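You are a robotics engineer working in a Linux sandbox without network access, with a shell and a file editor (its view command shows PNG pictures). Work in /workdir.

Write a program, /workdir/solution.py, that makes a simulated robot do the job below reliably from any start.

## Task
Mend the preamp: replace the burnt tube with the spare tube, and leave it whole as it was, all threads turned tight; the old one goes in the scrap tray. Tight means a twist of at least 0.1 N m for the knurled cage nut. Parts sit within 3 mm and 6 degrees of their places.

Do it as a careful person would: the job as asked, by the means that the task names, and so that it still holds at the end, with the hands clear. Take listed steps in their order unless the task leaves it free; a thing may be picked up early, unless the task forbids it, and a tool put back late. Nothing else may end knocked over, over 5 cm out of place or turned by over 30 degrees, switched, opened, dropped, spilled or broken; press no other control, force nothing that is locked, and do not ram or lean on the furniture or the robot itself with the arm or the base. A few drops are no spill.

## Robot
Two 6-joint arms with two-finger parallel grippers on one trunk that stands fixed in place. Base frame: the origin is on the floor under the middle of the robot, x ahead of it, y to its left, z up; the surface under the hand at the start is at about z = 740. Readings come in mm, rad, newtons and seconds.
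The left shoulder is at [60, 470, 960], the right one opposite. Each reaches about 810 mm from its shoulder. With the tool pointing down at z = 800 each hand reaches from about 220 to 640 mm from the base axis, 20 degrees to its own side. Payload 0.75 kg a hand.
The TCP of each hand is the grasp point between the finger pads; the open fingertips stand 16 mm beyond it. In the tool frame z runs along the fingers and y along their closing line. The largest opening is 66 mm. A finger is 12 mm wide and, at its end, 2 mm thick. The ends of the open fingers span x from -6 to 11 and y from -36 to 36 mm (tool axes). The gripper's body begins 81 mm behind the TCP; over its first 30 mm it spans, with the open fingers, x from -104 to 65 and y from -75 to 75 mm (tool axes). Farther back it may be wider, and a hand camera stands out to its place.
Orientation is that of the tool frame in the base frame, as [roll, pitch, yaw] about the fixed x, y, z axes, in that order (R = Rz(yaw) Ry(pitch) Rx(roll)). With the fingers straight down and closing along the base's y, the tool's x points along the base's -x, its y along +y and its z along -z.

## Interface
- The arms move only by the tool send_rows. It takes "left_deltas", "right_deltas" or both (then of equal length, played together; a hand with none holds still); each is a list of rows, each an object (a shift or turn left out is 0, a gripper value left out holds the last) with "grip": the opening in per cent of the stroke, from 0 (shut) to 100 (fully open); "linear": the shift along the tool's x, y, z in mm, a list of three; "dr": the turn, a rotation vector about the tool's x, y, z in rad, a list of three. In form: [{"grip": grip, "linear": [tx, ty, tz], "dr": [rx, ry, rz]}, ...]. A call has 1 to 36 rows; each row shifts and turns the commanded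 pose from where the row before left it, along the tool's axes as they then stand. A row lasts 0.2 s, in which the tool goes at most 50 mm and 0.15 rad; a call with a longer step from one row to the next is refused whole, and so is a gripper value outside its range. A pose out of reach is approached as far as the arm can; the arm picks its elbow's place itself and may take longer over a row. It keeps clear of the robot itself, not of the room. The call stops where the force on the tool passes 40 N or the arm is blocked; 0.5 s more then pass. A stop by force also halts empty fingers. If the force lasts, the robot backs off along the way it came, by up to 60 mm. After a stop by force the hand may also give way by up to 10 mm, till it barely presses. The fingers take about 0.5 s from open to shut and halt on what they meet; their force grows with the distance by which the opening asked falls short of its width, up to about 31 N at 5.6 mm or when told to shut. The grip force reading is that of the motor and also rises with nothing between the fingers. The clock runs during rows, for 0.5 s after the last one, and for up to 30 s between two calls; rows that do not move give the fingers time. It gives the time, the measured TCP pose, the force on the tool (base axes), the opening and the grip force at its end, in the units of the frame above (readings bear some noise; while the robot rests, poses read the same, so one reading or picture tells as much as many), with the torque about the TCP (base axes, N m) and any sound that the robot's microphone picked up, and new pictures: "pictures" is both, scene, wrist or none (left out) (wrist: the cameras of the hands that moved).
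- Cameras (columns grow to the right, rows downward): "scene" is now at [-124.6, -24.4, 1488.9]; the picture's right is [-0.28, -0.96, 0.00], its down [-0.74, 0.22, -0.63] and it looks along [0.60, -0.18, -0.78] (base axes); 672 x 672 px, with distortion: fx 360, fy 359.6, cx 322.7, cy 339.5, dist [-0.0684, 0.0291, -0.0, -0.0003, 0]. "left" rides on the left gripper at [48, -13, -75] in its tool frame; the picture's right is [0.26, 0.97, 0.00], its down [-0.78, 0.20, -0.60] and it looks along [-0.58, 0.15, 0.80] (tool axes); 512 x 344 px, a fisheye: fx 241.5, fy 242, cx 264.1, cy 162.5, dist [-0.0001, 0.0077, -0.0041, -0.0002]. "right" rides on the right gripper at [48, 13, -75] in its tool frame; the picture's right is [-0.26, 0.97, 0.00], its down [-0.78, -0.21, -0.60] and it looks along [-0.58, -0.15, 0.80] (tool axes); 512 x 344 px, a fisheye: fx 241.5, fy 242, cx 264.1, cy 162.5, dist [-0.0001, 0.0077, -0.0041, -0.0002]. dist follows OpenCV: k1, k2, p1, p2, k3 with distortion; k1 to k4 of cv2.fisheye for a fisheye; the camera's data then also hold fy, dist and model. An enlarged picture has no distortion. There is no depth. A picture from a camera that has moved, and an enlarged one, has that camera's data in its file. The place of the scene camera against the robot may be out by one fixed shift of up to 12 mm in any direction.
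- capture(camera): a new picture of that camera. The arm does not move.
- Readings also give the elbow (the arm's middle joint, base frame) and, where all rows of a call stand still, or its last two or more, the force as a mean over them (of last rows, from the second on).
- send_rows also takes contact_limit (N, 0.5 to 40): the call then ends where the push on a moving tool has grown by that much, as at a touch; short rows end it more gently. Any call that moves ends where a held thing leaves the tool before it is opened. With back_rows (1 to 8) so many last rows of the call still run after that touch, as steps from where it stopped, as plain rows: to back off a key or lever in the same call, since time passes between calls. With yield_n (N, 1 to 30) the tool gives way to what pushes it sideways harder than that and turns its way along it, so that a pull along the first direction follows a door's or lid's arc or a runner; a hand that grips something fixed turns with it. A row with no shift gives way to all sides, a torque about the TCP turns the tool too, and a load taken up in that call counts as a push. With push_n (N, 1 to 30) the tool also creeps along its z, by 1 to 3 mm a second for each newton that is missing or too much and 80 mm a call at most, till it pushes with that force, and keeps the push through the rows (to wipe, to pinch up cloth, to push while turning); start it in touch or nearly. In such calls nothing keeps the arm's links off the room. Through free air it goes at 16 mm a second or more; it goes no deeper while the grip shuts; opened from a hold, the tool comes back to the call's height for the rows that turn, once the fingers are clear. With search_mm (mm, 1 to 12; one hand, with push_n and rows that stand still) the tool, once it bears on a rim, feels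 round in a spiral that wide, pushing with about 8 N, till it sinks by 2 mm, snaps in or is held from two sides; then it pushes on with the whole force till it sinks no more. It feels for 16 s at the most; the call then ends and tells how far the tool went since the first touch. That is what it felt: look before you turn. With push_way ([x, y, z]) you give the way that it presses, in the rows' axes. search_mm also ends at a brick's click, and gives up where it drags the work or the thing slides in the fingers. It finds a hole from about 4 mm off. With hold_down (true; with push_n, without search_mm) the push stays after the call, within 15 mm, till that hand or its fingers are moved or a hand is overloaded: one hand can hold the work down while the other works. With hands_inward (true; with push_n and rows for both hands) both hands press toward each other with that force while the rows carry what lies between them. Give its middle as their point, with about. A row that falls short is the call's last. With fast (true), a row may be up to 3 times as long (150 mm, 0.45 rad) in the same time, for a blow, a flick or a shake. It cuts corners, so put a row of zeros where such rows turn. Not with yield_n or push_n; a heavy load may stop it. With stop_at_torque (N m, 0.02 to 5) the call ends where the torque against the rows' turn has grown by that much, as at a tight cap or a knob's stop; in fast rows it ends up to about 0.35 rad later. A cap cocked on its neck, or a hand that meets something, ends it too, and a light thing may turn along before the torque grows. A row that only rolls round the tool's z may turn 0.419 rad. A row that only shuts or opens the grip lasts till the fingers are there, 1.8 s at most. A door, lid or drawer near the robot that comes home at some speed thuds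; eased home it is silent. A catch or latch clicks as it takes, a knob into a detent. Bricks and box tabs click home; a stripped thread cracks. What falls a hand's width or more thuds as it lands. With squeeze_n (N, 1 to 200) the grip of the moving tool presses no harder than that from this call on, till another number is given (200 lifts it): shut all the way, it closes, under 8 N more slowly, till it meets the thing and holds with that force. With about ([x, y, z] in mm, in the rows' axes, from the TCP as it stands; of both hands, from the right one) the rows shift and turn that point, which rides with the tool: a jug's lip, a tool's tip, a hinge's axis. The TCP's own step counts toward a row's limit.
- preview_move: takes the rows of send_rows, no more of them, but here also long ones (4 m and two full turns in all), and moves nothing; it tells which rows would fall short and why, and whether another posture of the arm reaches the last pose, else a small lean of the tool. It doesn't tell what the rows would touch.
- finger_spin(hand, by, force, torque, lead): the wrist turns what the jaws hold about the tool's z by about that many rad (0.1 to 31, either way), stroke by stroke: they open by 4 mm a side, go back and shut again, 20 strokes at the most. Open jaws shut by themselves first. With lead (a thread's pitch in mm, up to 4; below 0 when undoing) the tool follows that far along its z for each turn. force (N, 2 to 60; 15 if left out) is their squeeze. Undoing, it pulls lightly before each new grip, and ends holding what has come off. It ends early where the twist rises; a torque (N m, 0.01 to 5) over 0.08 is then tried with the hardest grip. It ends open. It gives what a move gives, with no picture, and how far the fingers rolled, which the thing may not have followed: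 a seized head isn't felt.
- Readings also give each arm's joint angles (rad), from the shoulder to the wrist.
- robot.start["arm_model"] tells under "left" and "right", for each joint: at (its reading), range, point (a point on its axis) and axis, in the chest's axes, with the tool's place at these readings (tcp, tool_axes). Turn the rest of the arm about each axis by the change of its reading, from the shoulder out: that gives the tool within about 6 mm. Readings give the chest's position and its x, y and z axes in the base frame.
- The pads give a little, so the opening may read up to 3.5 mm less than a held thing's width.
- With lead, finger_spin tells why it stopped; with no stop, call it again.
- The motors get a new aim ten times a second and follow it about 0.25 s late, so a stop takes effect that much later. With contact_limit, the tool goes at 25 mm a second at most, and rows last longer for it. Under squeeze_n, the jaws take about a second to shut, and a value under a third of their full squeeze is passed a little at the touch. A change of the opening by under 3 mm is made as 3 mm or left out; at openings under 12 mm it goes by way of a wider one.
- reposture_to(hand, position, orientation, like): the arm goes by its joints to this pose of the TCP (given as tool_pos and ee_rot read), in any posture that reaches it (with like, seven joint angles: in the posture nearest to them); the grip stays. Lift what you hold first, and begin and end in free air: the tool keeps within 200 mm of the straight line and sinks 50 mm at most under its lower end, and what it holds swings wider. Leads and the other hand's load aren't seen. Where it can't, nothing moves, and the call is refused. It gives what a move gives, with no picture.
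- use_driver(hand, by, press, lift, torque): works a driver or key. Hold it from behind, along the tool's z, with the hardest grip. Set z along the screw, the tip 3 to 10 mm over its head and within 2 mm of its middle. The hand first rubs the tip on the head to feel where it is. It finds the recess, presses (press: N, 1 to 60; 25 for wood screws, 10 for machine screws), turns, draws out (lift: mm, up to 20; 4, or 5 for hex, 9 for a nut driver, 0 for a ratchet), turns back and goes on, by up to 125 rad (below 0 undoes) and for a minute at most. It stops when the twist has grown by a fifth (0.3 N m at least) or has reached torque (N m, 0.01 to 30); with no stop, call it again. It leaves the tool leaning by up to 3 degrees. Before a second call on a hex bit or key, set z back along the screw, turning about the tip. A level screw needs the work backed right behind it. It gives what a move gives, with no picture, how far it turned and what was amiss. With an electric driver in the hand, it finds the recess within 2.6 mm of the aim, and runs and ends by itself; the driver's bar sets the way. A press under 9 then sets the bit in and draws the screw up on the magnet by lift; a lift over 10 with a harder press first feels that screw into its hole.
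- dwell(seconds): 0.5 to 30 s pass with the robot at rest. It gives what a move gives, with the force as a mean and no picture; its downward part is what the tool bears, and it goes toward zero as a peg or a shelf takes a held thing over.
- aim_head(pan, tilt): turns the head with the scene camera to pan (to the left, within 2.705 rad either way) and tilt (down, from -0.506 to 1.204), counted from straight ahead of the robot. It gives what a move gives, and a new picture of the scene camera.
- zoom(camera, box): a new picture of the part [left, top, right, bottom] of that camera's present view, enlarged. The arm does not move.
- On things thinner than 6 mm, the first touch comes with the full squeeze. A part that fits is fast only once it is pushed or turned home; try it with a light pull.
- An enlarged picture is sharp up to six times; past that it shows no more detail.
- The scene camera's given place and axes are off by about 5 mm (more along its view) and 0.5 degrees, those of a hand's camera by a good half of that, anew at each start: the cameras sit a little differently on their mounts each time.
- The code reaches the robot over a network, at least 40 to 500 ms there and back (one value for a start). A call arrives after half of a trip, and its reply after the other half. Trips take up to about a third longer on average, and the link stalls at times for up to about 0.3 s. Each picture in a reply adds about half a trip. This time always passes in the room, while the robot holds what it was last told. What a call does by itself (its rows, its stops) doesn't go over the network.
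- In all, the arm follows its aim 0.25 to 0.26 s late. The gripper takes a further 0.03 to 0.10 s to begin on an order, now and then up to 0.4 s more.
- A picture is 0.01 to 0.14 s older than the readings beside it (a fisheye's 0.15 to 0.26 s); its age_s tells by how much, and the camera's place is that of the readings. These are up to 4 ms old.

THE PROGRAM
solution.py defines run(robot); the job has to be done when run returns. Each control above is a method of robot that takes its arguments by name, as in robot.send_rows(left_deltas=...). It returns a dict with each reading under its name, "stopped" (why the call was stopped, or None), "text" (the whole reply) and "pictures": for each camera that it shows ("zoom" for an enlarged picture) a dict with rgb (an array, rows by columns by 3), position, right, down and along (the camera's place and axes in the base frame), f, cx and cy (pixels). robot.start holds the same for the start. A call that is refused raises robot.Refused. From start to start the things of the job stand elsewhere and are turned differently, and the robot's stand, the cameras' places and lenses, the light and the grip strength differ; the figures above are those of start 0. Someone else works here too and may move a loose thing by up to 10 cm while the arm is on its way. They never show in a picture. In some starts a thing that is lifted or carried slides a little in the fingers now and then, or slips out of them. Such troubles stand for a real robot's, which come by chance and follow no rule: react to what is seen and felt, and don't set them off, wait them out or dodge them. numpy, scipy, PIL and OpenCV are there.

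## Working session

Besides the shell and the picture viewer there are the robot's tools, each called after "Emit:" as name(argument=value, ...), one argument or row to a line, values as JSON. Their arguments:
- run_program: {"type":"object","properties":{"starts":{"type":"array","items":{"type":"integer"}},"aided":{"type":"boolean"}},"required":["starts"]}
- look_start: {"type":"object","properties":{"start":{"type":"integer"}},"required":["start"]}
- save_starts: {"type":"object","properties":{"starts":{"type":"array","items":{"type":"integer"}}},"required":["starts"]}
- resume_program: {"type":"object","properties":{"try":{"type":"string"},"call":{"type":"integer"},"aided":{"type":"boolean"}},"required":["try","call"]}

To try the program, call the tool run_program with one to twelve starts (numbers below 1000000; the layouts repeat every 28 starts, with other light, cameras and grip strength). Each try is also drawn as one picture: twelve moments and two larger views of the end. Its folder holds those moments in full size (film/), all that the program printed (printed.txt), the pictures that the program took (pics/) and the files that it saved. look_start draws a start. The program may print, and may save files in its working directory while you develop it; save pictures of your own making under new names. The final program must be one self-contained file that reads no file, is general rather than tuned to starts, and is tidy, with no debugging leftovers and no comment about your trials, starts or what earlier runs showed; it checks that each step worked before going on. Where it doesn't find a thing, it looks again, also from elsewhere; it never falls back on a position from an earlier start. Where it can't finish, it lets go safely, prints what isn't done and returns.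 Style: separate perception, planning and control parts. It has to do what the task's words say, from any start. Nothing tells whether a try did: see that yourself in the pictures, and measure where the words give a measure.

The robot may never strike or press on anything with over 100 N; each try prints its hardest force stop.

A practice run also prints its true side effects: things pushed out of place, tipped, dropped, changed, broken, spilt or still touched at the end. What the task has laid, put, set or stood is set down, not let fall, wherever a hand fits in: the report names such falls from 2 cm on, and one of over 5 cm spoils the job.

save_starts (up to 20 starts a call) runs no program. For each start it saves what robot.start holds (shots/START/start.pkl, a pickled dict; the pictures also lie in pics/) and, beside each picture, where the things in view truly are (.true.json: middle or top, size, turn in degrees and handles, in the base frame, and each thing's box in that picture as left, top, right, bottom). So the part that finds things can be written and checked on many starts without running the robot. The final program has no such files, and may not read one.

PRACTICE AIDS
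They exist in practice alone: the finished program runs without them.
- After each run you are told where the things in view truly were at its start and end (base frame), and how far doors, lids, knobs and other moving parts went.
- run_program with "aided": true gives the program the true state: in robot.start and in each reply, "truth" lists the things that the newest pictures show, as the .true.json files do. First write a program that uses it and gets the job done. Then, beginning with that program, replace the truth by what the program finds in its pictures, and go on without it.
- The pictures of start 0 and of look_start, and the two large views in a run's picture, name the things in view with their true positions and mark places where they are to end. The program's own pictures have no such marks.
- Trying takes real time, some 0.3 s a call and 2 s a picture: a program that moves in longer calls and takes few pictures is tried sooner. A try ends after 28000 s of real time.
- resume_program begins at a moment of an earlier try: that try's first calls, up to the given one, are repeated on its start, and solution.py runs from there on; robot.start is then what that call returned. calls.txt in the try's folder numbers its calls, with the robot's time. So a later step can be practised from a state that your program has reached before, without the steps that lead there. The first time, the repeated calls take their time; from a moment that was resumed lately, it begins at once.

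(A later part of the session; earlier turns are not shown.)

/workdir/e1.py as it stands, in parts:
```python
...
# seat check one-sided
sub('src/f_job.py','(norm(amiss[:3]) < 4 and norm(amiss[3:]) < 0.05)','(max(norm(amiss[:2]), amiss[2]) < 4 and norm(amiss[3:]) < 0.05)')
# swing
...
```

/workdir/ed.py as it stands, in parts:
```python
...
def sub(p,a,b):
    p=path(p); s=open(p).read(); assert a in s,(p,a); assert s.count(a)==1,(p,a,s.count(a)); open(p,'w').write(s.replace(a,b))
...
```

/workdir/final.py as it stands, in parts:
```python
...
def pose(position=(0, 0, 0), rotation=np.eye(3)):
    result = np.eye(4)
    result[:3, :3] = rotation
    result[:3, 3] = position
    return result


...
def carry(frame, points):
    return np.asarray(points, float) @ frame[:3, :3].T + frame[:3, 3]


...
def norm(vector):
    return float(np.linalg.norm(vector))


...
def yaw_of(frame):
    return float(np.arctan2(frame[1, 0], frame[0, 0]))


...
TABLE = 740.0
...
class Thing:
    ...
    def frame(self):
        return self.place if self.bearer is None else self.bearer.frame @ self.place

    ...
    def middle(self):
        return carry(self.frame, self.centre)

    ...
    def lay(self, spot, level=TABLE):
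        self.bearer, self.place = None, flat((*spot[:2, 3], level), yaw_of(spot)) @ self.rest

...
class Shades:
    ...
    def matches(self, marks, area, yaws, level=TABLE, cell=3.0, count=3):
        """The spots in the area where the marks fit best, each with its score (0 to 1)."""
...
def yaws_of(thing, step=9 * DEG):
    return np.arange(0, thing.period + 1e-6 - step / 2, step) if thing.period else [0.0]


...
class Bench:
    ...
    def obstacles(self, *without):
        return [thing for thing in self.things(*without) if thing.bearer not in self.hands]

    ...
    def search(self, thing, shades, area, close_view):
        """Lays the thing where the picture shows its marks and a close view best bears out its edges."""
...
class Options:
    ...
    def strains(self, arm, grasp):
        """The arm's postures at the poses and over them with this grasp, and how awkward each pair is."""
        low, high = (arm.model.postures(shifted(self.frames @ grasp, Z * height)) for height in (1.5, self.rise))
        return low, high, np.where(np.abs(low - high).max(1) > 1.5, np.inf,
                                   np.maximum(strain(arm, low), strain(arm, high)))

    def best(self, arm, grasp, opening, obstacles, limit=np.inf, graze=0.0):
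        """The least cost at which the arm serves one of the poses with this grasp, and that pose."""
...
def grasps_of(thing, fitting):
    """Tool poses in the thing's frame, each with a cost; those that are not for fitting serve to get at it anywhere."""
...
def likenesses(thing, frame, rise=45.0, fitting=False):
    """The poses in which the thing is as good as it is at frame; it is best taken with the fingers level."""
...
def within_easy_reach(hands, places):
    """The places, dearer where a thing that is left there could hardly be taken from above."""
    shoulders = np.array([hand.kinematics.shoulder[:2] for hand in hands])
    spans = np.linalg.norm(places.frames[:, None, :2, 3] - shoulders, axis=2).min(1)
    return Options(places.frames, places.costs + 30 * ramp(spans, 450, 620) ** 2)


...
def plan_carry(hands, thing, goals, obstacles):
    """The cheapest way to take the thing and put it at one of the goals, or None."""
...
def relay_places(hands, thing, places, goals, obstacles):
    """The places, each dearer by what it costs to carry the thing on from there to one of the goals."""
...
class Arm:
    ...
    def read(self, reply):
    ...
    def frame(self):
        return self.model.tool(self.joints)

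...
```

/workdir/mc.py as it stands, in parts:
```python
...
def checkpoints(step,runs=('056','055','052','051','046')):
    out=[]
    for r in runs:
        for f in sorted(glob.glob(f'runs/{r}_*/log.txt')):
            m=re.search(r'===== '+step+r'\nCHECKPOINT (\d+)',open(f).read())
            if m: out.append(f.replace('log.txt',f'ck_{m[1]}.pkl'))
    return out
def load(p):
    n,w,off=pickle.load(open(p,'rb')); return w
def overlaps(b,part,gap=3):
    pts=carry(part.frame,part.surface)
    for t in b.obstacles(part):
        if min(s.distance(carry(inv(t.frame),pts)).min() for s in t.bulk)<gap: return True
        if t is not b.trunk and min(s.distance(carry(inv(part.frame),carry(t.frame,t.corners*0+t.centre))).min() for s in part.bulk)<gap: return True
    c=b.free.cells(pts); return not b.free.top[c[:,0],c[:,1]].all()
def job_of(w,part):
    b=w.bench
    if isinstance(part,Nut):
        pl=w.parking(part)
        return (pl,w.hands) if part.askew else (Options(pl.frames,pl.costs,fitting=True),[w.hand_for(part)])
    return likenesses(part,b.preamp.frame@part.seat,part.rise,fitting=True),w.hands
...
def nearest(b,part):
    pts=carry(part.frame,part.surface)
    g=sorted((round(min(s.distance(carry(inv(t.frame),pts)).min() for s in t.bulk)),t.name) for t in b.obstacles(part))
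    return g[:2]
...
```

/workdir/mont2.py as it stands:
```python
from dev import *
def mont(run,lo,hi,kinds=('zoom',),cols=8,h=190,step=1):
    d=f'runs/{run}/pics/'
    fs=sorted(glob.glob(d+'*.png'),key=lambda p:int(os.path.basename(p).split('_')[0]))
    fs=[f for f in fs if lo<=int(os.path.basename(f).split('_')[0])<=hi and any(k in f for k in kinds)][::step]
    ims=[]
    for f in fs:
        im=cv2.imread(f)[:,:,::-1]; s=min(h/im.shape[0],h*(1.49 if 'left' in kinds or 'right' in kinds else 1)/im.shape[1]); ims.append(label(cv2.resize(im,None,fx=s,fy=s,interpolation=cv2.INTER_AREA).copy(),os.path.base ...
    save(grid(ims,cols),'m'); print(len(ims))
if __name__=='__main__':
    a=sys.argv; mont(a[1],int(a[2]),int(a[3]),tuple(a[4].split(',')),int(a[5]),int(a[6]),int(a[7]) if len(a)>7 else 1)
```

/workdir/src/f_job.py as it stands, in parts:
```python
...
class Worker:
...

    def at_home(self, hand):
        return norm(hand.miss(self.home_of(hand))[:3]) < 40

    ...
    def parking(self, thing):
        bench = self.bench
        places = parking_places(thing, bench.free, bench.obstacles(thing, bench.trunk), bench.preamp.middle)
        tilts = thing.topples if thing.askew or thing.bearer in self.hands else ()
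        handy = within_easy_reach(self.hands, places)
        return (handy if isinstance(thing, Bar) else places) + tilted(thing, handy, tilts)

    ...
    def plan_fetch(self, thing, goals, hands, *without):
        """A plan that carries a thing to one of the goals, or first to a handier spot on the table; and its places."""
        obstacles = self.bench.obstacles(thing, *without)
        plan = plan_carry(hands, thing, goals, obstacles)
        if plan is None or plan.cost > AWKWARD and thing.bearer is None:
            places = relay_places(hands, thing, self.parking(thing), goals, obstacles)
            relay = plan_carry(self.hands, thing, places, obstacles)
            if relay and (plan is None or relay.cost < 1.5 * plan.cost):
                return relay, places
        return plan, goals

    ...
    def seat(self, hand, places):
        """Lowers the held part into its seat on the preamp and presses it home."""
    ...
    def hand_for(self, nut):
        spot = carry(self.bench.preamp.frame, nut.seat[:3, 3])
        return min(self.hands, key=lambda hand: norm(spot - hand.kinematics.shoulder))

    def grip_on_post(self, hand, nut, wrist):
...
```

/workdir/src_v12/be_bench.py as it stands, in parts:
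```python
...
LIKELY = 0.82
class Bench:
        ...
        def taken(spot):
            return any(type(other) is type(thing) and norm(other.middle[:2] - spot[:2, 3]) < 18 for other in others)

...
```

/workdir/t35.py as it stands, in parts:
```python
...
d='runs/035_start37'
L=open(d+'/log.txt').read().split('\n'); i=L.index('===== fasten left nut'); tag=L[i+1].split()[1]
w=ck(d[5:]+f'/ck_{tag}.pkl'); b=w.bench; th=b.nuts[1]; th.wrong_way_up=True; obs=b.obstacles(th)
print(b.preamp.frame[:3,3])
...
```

```bash
cd /workdir && cat src/be_bench.py; sed -n 1,30p src/c_kin.py | grep -n "ELBOW\|HAND_LENGTH"
```

```text
# ======================================================================
# Perception: what is known of the bench, and the looks that keep it true
# ======================================================================

LIKELY = 0.82


class Bench:
    def __init__(self, link, hands):
        self.link, self.hands = link, hands
        self.preamp = Preamp("preamp")
        self.tubes = [Tube("tube", pose((0, y, TUBE_FOOT)), self.preamp) for y in SOCKET_YS]
        self.bar = Bar("clamp bar", pose(Z * BAR_FOOT), self.preamp)
        self.cage = Cage("cage", pose(Z * CAGE_FOOT), self.preamp)
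        self.nuts = [Nut(name, pose((0, y, NUT_FOOT)), self.preamp)
                     for name, y in (("right nut", -POST_Y), ("left nut", POST_Y))]
        self.spare, self.tray, self.stand = Tube("spare tube"), Tray("scrap tray"), Stand("tube stand")
        self.leaflet, self.trunk = Leaflet("leaflet"), Trunk("trunk", np.eye(4))
        self.movable = [self.tray, self.stand, self.cage, self.bar, *self.nuts, *self.tubes, self.spare]
        self.scene_fix, self.wide, self.free = np.eye(4), None, FreeTable()

    def things(self, *without):
        """All things whose place is known."""
        return [thing for thing in (self.preamp, self.leaflet, self.trunk, *self.movable)
                if thing.known and thing not in without]

    def obstacles(self, *without):
        return [thing for thing in self.things(*without) if thing.bearer not in self.hands]

    def bodies(self, *without):
        return [thing.body for thing in self.things(*without)]

    def assembly(self):
        return [self.preamp, *(thing for thing in self.movable if thing.bearer is self.preamp and not thing.askew)]

    def arms(self):
        return [body for hand in self.hands for body in hand.outline()]

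    def covers(self, *without):
        """What may hide a thing on the table from the scene camera."""
        tall = [thing for thing in self.things(*without) if thing.corners[:, 2].max() > TABLE + 45]
        return [(thing.bulk, thing.frame) for thing in tall] + self.arms()

    def scene_view(self, points=None):
        box = None if points is None else self.wide.box_round(points, 10, 112)
        if box is None:
            view = self.wide = View(self.link.call("capture", camera="scene")["pictures"]["scene"])
        else:
            view = View(self.link.call("zoom", camera="scene", box=box)["pictures"]["zoom"])
        view.frame = self.scene_fix @ view.frame
        return view

    def find_preamp(self):
        """Finds the preamp with the scene camera; its known size also tells that camera's height and tilt."""
        preamp, before, closed = self.preamp, self.preamp.place, self.cage.bearer is self.preamp
        arms = self.arms()
        shades = Shades(self.scene_view(), arms)
        for score, spot in shades.matches(preamp.closed_marks if closed else preamp.marks, BENCH, angles(60), cell=4):
            if score < 0.7:
                break
            preamp.lay(spot)
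            view, parts = self.scene_view(preamp.corners), self.assembly()
            bodies, others = [part.body for part in parts], arms + [part.body for part in self.movable if part.askew]
            start = search_picture(view, bodies, others, preamp.middle, 30, (-0.03, 0, 0.03), stride=3)
            fit = fit_edges(view, bodies, others, preamp.middle, (15, 15, 8, 0.009, 0.009, 0.06), (16, 10, 6, 4, 3),
                            start=start)
            if fit.holds(0.33, 100):
                seen = fit.motion @ preamp.frame
                preamp.lay(seen)
                self.scene_fix = preamp.frame @ inv(seen) @ self.scene_fix
                return True
        preamp.place = before
        return False

    def find_leaflet(self):
        shades = Shades(self.scene_view(), self.covers(self.leaflet))
        behind = square(self.preamp.frame @ pose(X * 230), 170)
        yaws = yaw_of(self.preamp.frame) + np.arange(-36, 37, 4) * DEG
        self.leaflet.lay(shades.matches(self.leaflet.marks, behind, yaws, cell=4, count=1)[0][1])

    def survey(self):
        """Checks with the scene camera that what lies on the table is still there, and looks for what is not."""
        shades = Shades(self.scene_view(), self.covers())
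        for thing in self.movable:
            if thing.bearer is not None or thing.fallen:
                continue
            shades.cover(self.covers(thing))
            if thing.place is not None:
                yaws = yaw_of(thing.spot) + np.array([-6, 0, 6]) * DEG
                if (shades.share_seen(thing.marks, thing.spot) < 0.85
                        or shades.matches(thing.marks, square(thing.spot, 9), yaws, count=1)[0][0] > LIKELY):
                    continue
            self.search(thing, shades, BENCH, self.scene_view)
        shades.cover(self.covers())
        self.free.update(shades, np.vstack([thing.corners for thing in self.obstacles(self.trunk, self.leaflet)]))

    def over_seat(self, part):
        """Tells whether a lost part was last known over its seat, or a tube anywhere over the deck round it."""
        return norm((part.last - self.preamp.frame @ part.seat)[:2, 3]) < (150 if isinstance(part, Tube) else 60)

    def sighting(self, view, part, covers, slack=1.5):
        things = self.things(part)
        alike = [(other.bulk, other.frame) for other in things if part.topples and other.shade == part.shade]
        return Sighting(view, [*covers, *alike], [other.body for other in things], slack)

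    def hints(self, part):
        """Points of the table where the scene camera shows something of a part's colour."""
        shades = Shades(self.scene_view(), [(other.bulk, other.frame) for other in self.things(part)] + self.arms())
        return [spot[:3, 3] for score, spot in shades.matches(part.marks, BENCH, yaws_of(part), count=2)
                if score > 0.72]

    def find_fallen(self, part, sightings, point, support=0.55):
        """Works out from several pictures how a fallen part lies round a point; tells whether they show it."""
        seat = self.preamp.frame @ part.seat
        things = self.obstacles(part)
        guesses = colour_guesses(part, sightings, point) if part.topples else seat_guesses(part, seat)
        if isinstance(part, Tube):
            guesses += deck_guesses(part, sightings, self.preamp, things)
        frame = pose_of_fallen(part, guesses, sightings, things, support)
        if frame is None:
            return False
        part.bearer, part.doubt = self.preamp, 3.0
        part.fallen = part.askew = part.on_edge = False
        part.put(right_way_up(part, frame))
        level = part.frame[2, 2] > np.cos(4 * DEG)
        if isinstance(part, Nut) and level and norm((part.place - part.seat)[:3, 3]) < 5:
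            part.place = shifted(part.seat, Z * THREAD)
        elif level and part.frame[2, 3] < TABLE + 2:
            part.lay(part.frame)
        else:
            part.askew, part.on_edge = True, isinstance(part, Bar) and part.frame[2, 0] > 0.7
        return True

    def locate_askew(self, hand, part):
        """Measures with the hand's camera how a part lies askew; tells whether it may still be there."""
        self.bearings(hand)
        sighting = self.sighting(hand.close_view(part.corners, 2.5), part, [hand.fingers(2.5)])
        for spread in (1.5, 5):
            frame, (fit,) = fit_loose(part, part.frame, [sighting], np.r_[spread, spread, 1, np.full(3, part.play / 3)])
            if fit.holds(0.55, 16) or spread < 2 and fit.holds(0.35):
                part.put(at_rest(part, frame, self.obstacles(part), sighting.view.eye))
                return True
        return fit.count < 16

    def find_in_tray(self, hand, tube):
        """Tells whether the hand's camera shows the burnt tube lying within the tray's walls."""
        shades, floor = Shades(hand.view(), [hand.fingers(3)]), TABLE + TRAY_FLOOR
        (score, spot), = shades.matches(tube.burnt_marks, square(self.tray.spot, 75), yaws_of(tube), floor, count=1)
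        if score < 0.65 or (np.abs((inv(self.tray.frame) @ spot)[:2, 3]) > (56, 38)).any():
            return False
        tube.lay(spot, floor)
        tube.hand_to(self.tray)
        return True

    def scan(self, hand, thing, point):
        """Looks for a thing round a point of the table with a hand's camera."""
        covers = [(other.bulk, other.frame) for other in self.things(thing) if other.middle[2] > TABLE + 40]
        return self.search(thing, Shades(hand.view(), [*covers, hand.fingers(3)]), square(pose(point), 220),
                           hand.close_view)

    def search(self, thing, shades, area, close_view):
        """Lays the thing where the picture shows its marks and a close view best bears out its edges."""
        before, others = thing.place, self.things(thing)
        last, best = thing.last if before is None else before, (0.0, None)
        tall = [(other.bulk, other.frame) for other in others if other.middle[2] > TABLE + 40]

        def taken(spot):
            return any(type(other) is type(thing) and norm(other.middle[:2] - spot[:2, 3]) < 18 for other in others)

        for score, spot in shades.matches(thing.marks, area, yaws_of(thing), count=6):
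            if score < LIKELY - 0.1 or taken(spot) or best[0] > 0.45:
                continue
            thing.lay(spot)
            view = close_view(thing.corners)
            close = Shades(view, tall, shades.table)
            spot = close.matches(thing.marks, square(spot, 14), yaws_of(thing, 6 * DEG), cell=2, count=1)[0][1]
            spots = [spot, *(spot @ reversal for reversal in thing.reversals)]
            support, score = lay_by_picture(thing, spots, close, [other.body for other in others])
            borne_out = support > np.interp(score, (0.55, 0.62, 0.78), (1, 0.65, 0.4))
            if borne_out and support * score > best[0] and not taken(thing.spot):
                best = support * score, thing.spot
        if best[1] is None:
            thing.place = before
            return False
        reversed_ = thing.period == np.pi and last is not None and last[:3, 0] @ best[1][:3, 0] < 0
        thing.lay(best[1] @ flat(0 * Z, np.pi * reversed_))
        thing.doubt = 5.0
        return True

    def bearings(self, hand, view=None):
        """Lets the hand find itself against the preamp; tells whether it did."""
        parts = self.assembly()
        pivot = carry(self.preamp.frame, Z * 90)
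        others = self.bodies(*parts)
        motion = hand.register(view or hand.view(), [part.body for part in parts], others, pivot,
                               (self.preamp.doubt, 10))
        if motion is not None:
            self.preamp.lay(motion @ self.preamp.frame)
            self.preamp.doubt = 0.2
        return motion is not None

    def locate(self, hand, thing):
        """Measures with the hand's camera where a thing on the table lies; tells whether it is there.

        Less proof is asked of a thing that was denied here and has been found again since.
        """
        view, before, others = hand.close_view(thing.corners), thing.place, self.bodies(thing)
        shades = Shades(view, [hand.fingers(3)])
        if thing.doubt > 2:
            yaws = yaw_of(thing.spot) + (np.arange(-16, 17, 4) * DEG if thing.period else np.zeros(1))
            marked = ([] if thing is self.tray
                      else shades.matches(thing.marks, square(thing.spot, 24), yaws, cell=2, count=1))
            lay_by_picture(thing, [thing.spot, *(spot for _, spot in marked)], shades, [*others, hand.fingers(2.5)])
            thing.doubt = 8.0
        support = np.interp(shades.score(thing.marks, thing.spot), (0.5, 0.75),
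                            (0.6 if thing.doubt > 2 else 0.45, 0.25))
        motion = hand.register(view, [thing.body], others, thing.middle, [thing.doubt], 16, 0,
                               support - 0.12 * thing.denials)
        thing.denials = min(thing.denials + 1, 3) if motion is None else 0
        if motion is None:
            thing.place = before
            return False
        thing.lay(motion @ thing.spot)
        thing.doubt = 1.0
        return True

    def measure_hold(self, hand):
        """Measures how the held thing sits in the fingers, also after a long slide; tells whether that showed."""
        thing, axes = hand.held, np.kron(np.eye(2), hand.frame[:3, :3])
        view = hand.view() if isinstance(thing, (Bar, Cage)) else hand.close_view(thing.corners)
        others, pivot = [*self.bodies(thing), hand.fingers(1.5)], carry(hand.frame, PAD)

        def fitted(slide, x=0.0, z=0.0, pitch=0.0):
            spread = np.array([slide, 0.4, slide, 0.02, 0.03 * slide, 0.015])
            start = twist_pose(axes @ (x, 0, z, 0, pitch, 0), pivot)
            return fit_edges(view, [thing.body], others, pivot, axes @ np.diag(spread ** 2) @ axes.T,
                             (14, 10, 6, 4, 3), start=start)

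        fit = fitted(thing.doubt)
        if not fit.holds(0.62, 16):
            starts = itertools.product((-7, 0, 7), (0, 6), (-0.2, 0, 0.2))
            slid = max((fitted(7, *start) for start in starts), key=lambda fit: fit.merit)
            fit = slid if slid.merit > 1.25 * fit.merit and slid.holds(0.55, 16) else fit
        if fit.holds(0.45, 16):
            thing.put(fit.motion @ thing.frame)
            thing.doubt = 0.7
        return fit.holds(0.45, 16)

    def measure_seat(self, hand, part):
        """How far (mm, rad) a part that has been let go is from its seat; None where it does not show."""
        view, rest = hand.view(), [thing for thing in self.assembly() if thing is not part]
        others = [*self.bodies(*self.assembly()), hand.fingers(2.5)]
        pivot = carry(self.preamp.frame, Z * 90)
        motion = hand.register(view, [thing.body for thing in rest], [*others, (part.bulk, part.frame)], pivot,
                               [self.preamp.doubt])
        if motion is not None:
            self.preamp.lay(motion @ self.preamp.frame)
        others += [thing.body for thing in rest]
        fit = fit_edges(view, [part.body], others, part.middle, (1.5, 1.5, 4, 0.03, 0.03, 0.02), (14, 10, 6, 4, 3))
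        return fit.twist if fit.holds(0.45, 16) else None

    def burnt_tube(self):
        """The tube whose dome has gone milky, or None where the picture leaves a doubt."""
        view = self.scene_view(np.vstack([tube.corners for tube in self.tubes]))
        mottles = [mottle(view, tube) for tube in self.tubes]
        least, second = np.sort(mottles)[:2]
        return self.tubes[int(np.argmin(mottles))] if least < 0.6 * second else None
7:HAND_LENGTH = 200.0
9:ELBOW_LEAST, ELBOW_EASY = 0.70, 0.76
```

```bash
cd /workdir && cat mc.py; python mont2.py 060_start514 446 465 left,right,zoom,scene 4 330
```

```text
from dev import *
import pickle,time,re
def checkpoints(step,runs=('056','055','052','051','046')):
    out=[]
    for r in runs:
        for f in sorted(glob.glob(f'runs/{r}_*/log.txt')):
            m=re.search(r'===== '+step+r'\nCHECKPOINT (\d+)',open(f).read())
            if m: out.append(f.replace('log.txt',f'ck_{m[1]}.pkl'))
    return out
def load(p):
    n,w,off=pickle.load(open(p,'rb')); return w
def overlaps(b,part,gap=3):
    pts=carry(part.frame,part.surface)
    for t in b.obstacles(part):
        if min(s.distance(carry(inv(t.frame),pts)).min() for s in t.bulk)<gap: return True
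        if t is not b.trunk and min(s.distance(carry(inv(part.frame),carry(t.frame,t.corners*0+t.centre))).min() for s in part.bulk)<gap: return True
    c=b.free.cells(pts); return not b.free.top[c[:,0],c[:,1]].all()
def job_of(w,part):
    b=w.bench
    if isinstance(part,Nut):
        pl=w.parking(part)
        return (pl,w.hands) if part.askew else (Options(pl.frames,pl.costs,fitting=True),[w.hand_for(part)])
    return likenesses(part,b.preamp.frame@part.seat,part.rise,fitting=True),w.hands
def way(w,part):
    goals,hands=job_of(w,part); obs=w.bench.obstacles(part)
    p=plan_carry(hands,part,goals,obs)
    if p: return 'direct',p
    pl=relay_places(hands,part,w.parking(part),goals,obs); p=plan_carry(w.hands,part,pl,obs)
    return ('relay',p) if p else ('NONE',None)
def nearest(b,part):
    pts=carry(part.frame,part.surface)
    g=sorted((round(min(s.distance(carry(inv(t.frame),pts)).min() for s in t.bulk)),t.name) for t in b.obstacles(part))
    return g[:2]
if __name__=='__main__':
    rng=np.random.default_rng(0); cases=[]
    for step,get in (('fit spare tube',lambda b:b.spare),('fit clamp bar',lambda b:b.bar),('fit cage',lambda b:b.cage),('fasten left nut',lambda b:b.nuts[1]),('fasten right nut',lambda b:b.nuts[0])):
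        tally={}; t0=time.time()
        for p in checkpoints(step):
            for k in range(3):
                w=load(p); b=w.bench; part=get(b)
                if not part.known or part.bearer is not None or part.askew: break
                spot=part.spot
                for _ in range(30):
                    a=rng.uniform(0,6.3); part.lay(shifted(spot,rng.uniform(50,100)*np.array([np.cos(a),np.sin(a),0])))
                    if not overlaps(b,part): break
                else: continue
                r,pl=way(w,part); tally[r]=tally.get(r,0)+1
                if r=='NONE': cases.append((p,part.name,part.frame)); print('  ',p[5:17],part.name,part.middle.round(),nearest(b,part),flush=True)
        print(step,tally,round(time.time()-t0),flush=True)
    pickle.dump(cases,open('moved_cases.pkl','wb'))
13
```

View /workdir/pics/m.png

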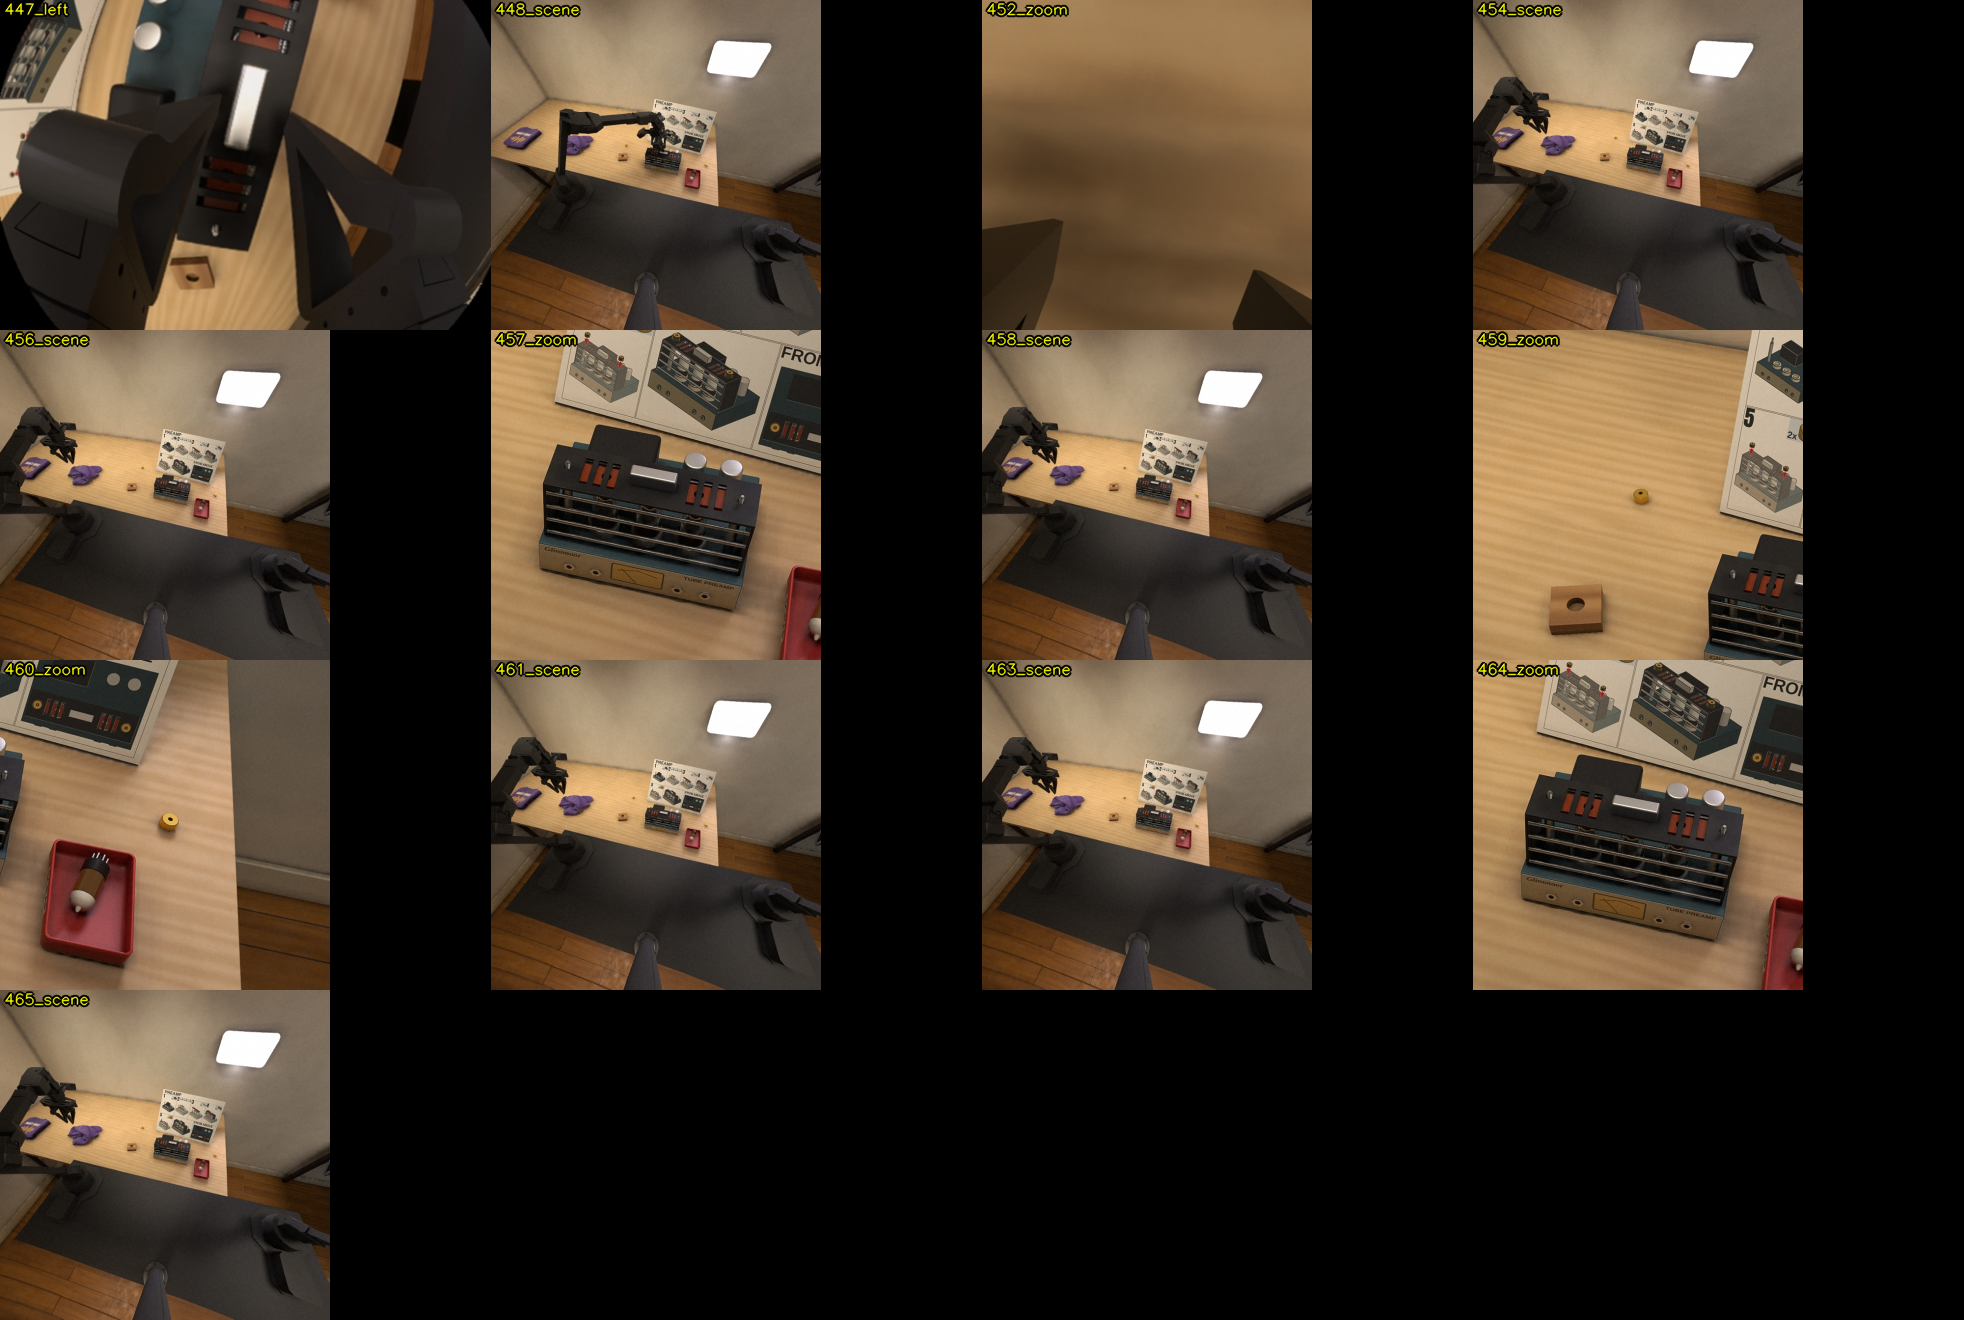

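```bash
cd /workdir && cat > t60.py <<'E'
from mc import *
import re
f='runs/052_start122/log.txt'
m=re.search(r'===== fasten left nut\nCHECKPOINT (\d+)',open(f).read())
w=load(f.replace('log.txt',f'ck_{m[1]}.pkl')); b=w.bench; nut=b.nuts[1]
print('parked',nut.middle.round(),b.nuts[0].middle.round(),'leaflet',b.leaflet.frame[:3,3].round(),np.degrees(yaw_of(b.leaflet.frame)).round(), b.preamp.frame[:3,3].round())
off=b.preamp.frame[:2,3]-[407,60]
nut.lay(pose((625+off[0],330+off[1],740)))
print(nearest(b,nut))
goals,hands=job_of(w,nut)
p,pl=w.plan_fetch(nut,goals,hands); print(p and p.cost, len(pl.frames))
obs=b.obstacles(nut)
starts=likenesses(nut,nut.frame,45.)
h=w.hands[0]
for (g,c) in grasps_of(nut,False):
    low,high,s=starts.strains(h,g)
    t,_=starts.best(h,g,nut.opening,obs,np.inf,3.0)
    put,_=pl.best(h,g,nut.opening,obs)
    print(round(np.degrees(np.arctan2(g[0,2],-g[2,2]))),round(c,1),'strain',np.round(s.min(),1),'take',round(t,1),'put',round(put,1))
E
python t60.py
```

```text
parked [529. 374. 746.] [ 500. -222.  746.] leaflet [607.  12. 740.] -8.0 [399.  58. 740.]
[(95, 'leaflet'), (159, 'tube stand')]
2.6583945835180955 2340
0 0.0 strain 2.1 take 2.1 put 0.6
15 4.8 strain 0.4 take 0.4 put 0.6
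15 6.2 strain 0.4 take 0.4 put 0.6
-15 4.8 strain 0.5 take 0.5 put 0.6
-15 6.2 strain 0.5 take 0.5 put 0.6
30 5.0 strain 0.5 take 0.8 put 1.1
30 6.5 strain 0.5 take 0.5 put 0.7
-30 5.0 strain 0.5 take 0.5 put 0.6
-30 6.5 strain 0.5 take 0.5 put 0.6
45 5.2 strain 0.8 take 1.4 put 1.6
45 6.8 strain 0.8 take 0.9 put 1.2
-45 5.2 strain 0.8 take 1.9 put 1.8
-45 6.8 strain 0.8 take 1.8 put 1.8
60 5.5 strain 1.3 take inf put inf
60 7.0 strain 1.3 take inf put inf
-60 5.5 strain 1.2 take inf put inf
-60 7.0 strain 1.2 take inf put inf
72 5.7 strain 1.7 take inf put inf
72 7.2 strain 1.7 take inf put inf
-72 5.7 strain 1.6 take inf put inf
-72 7.2 strain 1.6 take inf put inf
```

```bash
cd /workdir && cat > t61.py <<'E'
from mc import *
import re
f='runs/052_start122/log.txt'
m=re.search(r'===== fasten left nut\nCHECKPOINT (\d+)',open(f).read())
w=load(f.replace('log.txt',f'ck_{m[1]}.pkl')); b=w.bench; nut=b.nuts[1]
off=b.preamp.frame[:2,3]-[407,60]
b.nuts[0].lay(pose((625+off[0],330+off[1],740))); nut.lay(pose((499+off[0],-232+off[1],740)))
goals,hands=job_of(w,nut); t0=time.time()
p,pl=w.plan_fetch(nut,goals,hands); print('swapped:',p and (p.cost,p.hand.side,p.goal[:3,3].round()), len(pl.frames), time.time()-t0)
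pl=relay_places(hands,nut,w.parking(nut),goals,b.obstacles(nut)); print(len(pl.frames), np.unique(pl.frames[:,:2,3].round(),axis=0))
E
python t61.py; python - <<'E'
import json
for n in (459,460,481):
    j=json.load(open(f'/workdir/runs/060_start514/pics/{n}_zoom.json'))
    import numpy as np
    p=np.array(j['position']);a=np.array(j['along']); print(n,(p+a*(746-p[2])/a[2]).round())
E
```

```text
swapped: (np.float64(14.652687654011038), 'right', array([290., 135., 740.])) 41 0.5486104488372803
41 [[290. 135.]
 [290. 165.]
 [290. 195.]
 [320. 225.]
 [440. 254.]
 [470. 254.]
 [470. 463.]
 [500. 254.]
 [500. 284.]
 [500. 463.]]
459 [384. 151. 746.]
460 [384. 151. 746.]
481 [384. 151. 746.]
```

```bash
cd /workdir && python - <<'E'
from ed import *
sub('src/be_bench.py','''        def taken(spot):
            return any(type(other) is type(thing) and norm(other.middle[:2] - spot[:2, 3]) < 18 for other in others)

        for score, spot in shades.matches(thing.marks, area, yaws_of(thing), count=6):
            if score < LIKELY - 0.1 or taken(spot) or best[0] > 0.45:''','''        for score, spot in shades.matches(thing.marks, area, yaws_of(thing), count=6):
            if score < LIKELY - 0.1 or self.claimed(thing, spot, last) or best[0] > 0.45:''')
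sub('src/be_bench.py','''support * score > best[0] and not taken(thing.spot):''','''support * score > best[0] and not self.claimed(thing, thing.spot, last):''')
sub('src/be_bench.py','''    def search(self, thing, shades, area, close_view):''','''    def claimed(self, thing, spot, last):
        """Tells whether what shows at a spot is another of the thing's kind: one known there, or lost nearer to it."""
        def gap(point):
            return norm(point[:2] - spot[:2, 3])

        return any(gap(twin.middle) < 18 if twin.known
                   else last is not None and twin.last is not None and gap(twin.last[:3, 3]) < gap(last[:3, 3]) - 100
                   for twin in self.movable if twin is not thing and type(twin) is type(thing))

    def search(self, thing, shades, area, close_view):''')
sub('src/f_job.py','''            places = relay_places(hands, thing, self.parking(thing), goals, obstacles)
''','''            places, giver = self.parking(thing), self.hand_near(thing.middle)
            places = places if giver in hands else within_easy_reach([giver], places)
            places = relay_places(hands, thing, places, goals, obstacles)
''')
sub('src/f_job.py','''        spot = carry(self.bench.preamp.frame, nut.seat[:3, 3])
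        return min(self.hands, key=lambda hand: norm(spot - hand.kinematics.shoulder))
''','''        return self.hand_near(carry(self.bench.preamp.frame, nut.seat[:3, 3]))
''')
sub('src/f_job.py','''    def at_home(self, hand):''','''    def hand_near(self, point):
        return min(self.hands, key=lambda hand: norm(point - hand.kinematics.shoulder))

    def at_home(self, hand):''')
E
sed -n '/def claimed/,/return True/p' src/be_bench.py
cat > t62.py <<'E'
from mc import *
import re
rng=np.random.default_rng(3); tally={}
for step,i in (('fasten left nut',1),('fasten right nut',0)):
  for p in checkpoints(step,('058','056','055','052','051','046'))[::2]:
    w=load(p); b=w.bench; nut=b.nuts[i]
    if nut.bearer is not None or not nut.known: continue
    for k in range(2):
        for _ in range(100):
            nut.lay(pose((*rng.uniform([220,-330],[600,450]),740)))
            if not overlaps(b,nut,25) and w.hand_near(nut.middle) is not w.hand_for(nut): break
        else: continue
        goals,hands=job_of(w,nut); pl,places=w.plan_fetch(nut,goals,hands)
        r='NONE' if pl is None else 'direct' if places is goals else 'relay'
        if r=='relay':
            at=nut.middle.round(); nut.lay(pl.goal)
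            if plan_carry(hands,nut,goals,b.obstacles(nut)) is None: r='relay then NONE'
        tally[r]=tally.get(r,0)+1
        if 'NONE' in r: print(r,p[5:18],i,nut.middle.round(),b.preamp.frame[:2,3].round(),nearest(b,nut),flush=True)
print(tally)
E
time python t62.py
```

```text
    def claimed(self, thing, spot, last):
        """Tells whether what shows at a spot is another of the thing's kind: one known there, or lost nearer to it."""
        def gap(point):
            return norm(point[:2] - spot[:2, 3])

        return any(gap(twin.middle) < 18 if twin.known
                   else last is not None and twin.last is not None and gap(twin.last[:3, 3]) < gap(last[:3, 3]) - 100
                   for twin in self.movable if twin is not thing and type(twin) is type(thing))

    def search(self, thing, shades, area, close_view):
        """Lays the thing where the picture shows its marks and a close view best bears out its edges."""
        before, others = thing.place, self.things(thing)
        last, best = thing.last if before is None else before, (0.0, None)
        tall = [(other.bulk, other.frame) for other in others if other.middle[2] > TABLE + 40]

        for score, spot in shades.matches(thing.marks, area, yaws_of(thing), count=6):
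            if score < LIKELY - 0.1 or self.claimed(thing, spot, last) or best[0] > 0.45:
                continue
            thing.lay(spot)
            view = close_view(thing.corners)
            close = Shades(view, tall, shades.table)
            spot = close.matches(thing.marks, square(spot, 14), yaws_of(thing, 6 * DEG), cell=2, count=1)[0][1]
            spots = [spot, *(spot @ reversal for reversal in thing.reversals)]
            support, score = lay_by_picture(thing, spots, close, [other.body for other in others])
            borne_out = support > np.interp(score, (0.55, 0.62, 0.78), (1, 0.65, 0.4))
            if borne_out and support * score > best[0] and not self.claimed(thing, thing.spot, last):
                best = support * score, thing.spot
        if best[1] is None:
            thing.place = before
            return False
        reversed_ = thing.period == np.pi and last is not None and last[:3, 0] @ best[1][:3, 0] < 0
        thing.lay(best[1] @ flat(0 * Z, np.pi * reversed_))
        thing.doubt = 5.0
        return True
NONE 056_start336/ 1 [ 252. -179.  746.] [359. -36.] [(60, 'right nut'), (66, 'preamp')]
NONE 056_start336/ 1 [268. -99. 746.] [359. -36.] [(42, 'preamp'), (66, 'cage')]
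NONE 055_start347/ 1 [ 276. -112.  746.] [355.   3.] [(30, 'preamp'), (57, 'cage')]
NONE 055_start347/ 1 [ 349. -154.  746.] [355.   3.] [(35, 'scrap tray'), (38, 'preamp')]
NONE 046_start112/ 1 [ 303. -209.  746.] [359. -48.] [(27, 'right nut'), (44, 'preamp')]
NONE 046_start112/ 1 [517. -41. 746.] [359. -48.] [(32, 'preamp'), (36, 'leaflet')]
NONE 046_start95/c 1 [ 320. -278.  746.] [344.  11.] [(46, 'scrap tray'), (73, 'right nut')]
NONE 046_start95/c 1 [ 249. -299.  746.] [344.  11.] [(76, 'trunk'), (97, 'right nut')]
NONE 056_start336/ 0 [599. 341. 746.] [358. -36.] [(39, 'leaflet'), (151, 'tube stand')]
NONE 055_start347/ 0 [577. 176. 746.] [356.   3.] [(25, 'leaflet'), (113, 'preamp')]
NONE 055_start347/ 0 [361. 391. 746.] [356.   3.] [(153, 'tube stand'), (181, 'trunk')]
NONE 046_start112/ 0 [574. 344. 746.] [357. -47.] [(57, 'leaflet'), (141, 'tube stand')]
NONE 046_start95/c 0 [289. 314. 746.] [343.  12.] [(101, 'tube stand'), (112, 'trunk')]
NONE 046_start95/c 0 [370. 412. 746.] [343.  12.] [(164, 'tube stand'), (189, 'trunk')]
{'relay': 74, 'NONE': 14, 'direct': 8}
real	1m8.884s
user	1m7.492s
sys	0m0.408s
```

```bash
cd /workdir && python - <<'E'
from ed import *
sub('src/be_bench.py','''if other.middle[2] > TABLE + 40]

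        for score, spot in''','''if other.middle[2] > TABLE + 40]
        for score, spot in''')
E
cp final.py solution_ok3.py; ./build.sh && cp final.py solution.py && awk 'length>120' final.py | head; diff solution_ok3.py solution.py; cp -r src src_v13
```

```text
  2934  17152 144851 final.py
1268a1269,1277
>     def claimed(self, thing, spot, last):
>         """Tells whether what shows at a spot is another of the thing's kind: one known there, or lost nearer to it."""
>         def gap(point):
>             return norm(point[:2] - spot[:2, 3])
> 
>         return any(gap(twin.middle) < 18 if twin.known
>                    else last is not None and twin.last is not None and gap(twin.last[:3, 3]) < gap(last[:3, 3]) - 100
>                    for twin in self.movable if twin is not thing and type(twin) is type(thing))
> 
1274,1277d1282
< 
<         def taken(spot):
<             return any(type(other) is type(thing) and norm(other.middle[:2] - spot[:2, 3]) < 18 for other in others)
< 
1279c1284
<             if score < LIKELY - 0.1 or taken(spot) or best[0] > 0.45:
---
>             if score < LIKELY - 0.1 or self.claimed(thing, spot, last) or best[0] > 0.45:
1288c1293
<             if borne_out and support * score > best[0] and not taken(thing.spot):
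---
>             if borne_out and support * score > best[0] and not self.claimed(thing, thing.spot, last):
2245a2251,2253
>     def hand_near(self, point):
>         return min(self.hands, key=lambda hand: norm(point - hand.kinematics.shoulder))
> 
2477c2485,2487
<             places = relay_places(hands, thing, self.parking(thing), goals, obstacles)
---
>             places, giver = self.parking(thing), self.hand_near(thing.middle)
>             places = places if giver in hands else within_easy_reach([giver], places)
>             places = relay_places(hands, thing, places, goals, obstacles)
2648,2649c2658
<         spot = carry(self.bench.preamp.frame, nut.seat[:3, 3])
<         return min(self.hands, key=lambda hand: norm(spot - hand.kinematics.shoulder))
---
>         return self.hand_near(carry(self.bench.preamp.frame, nut.seat[:3, 3]))
```

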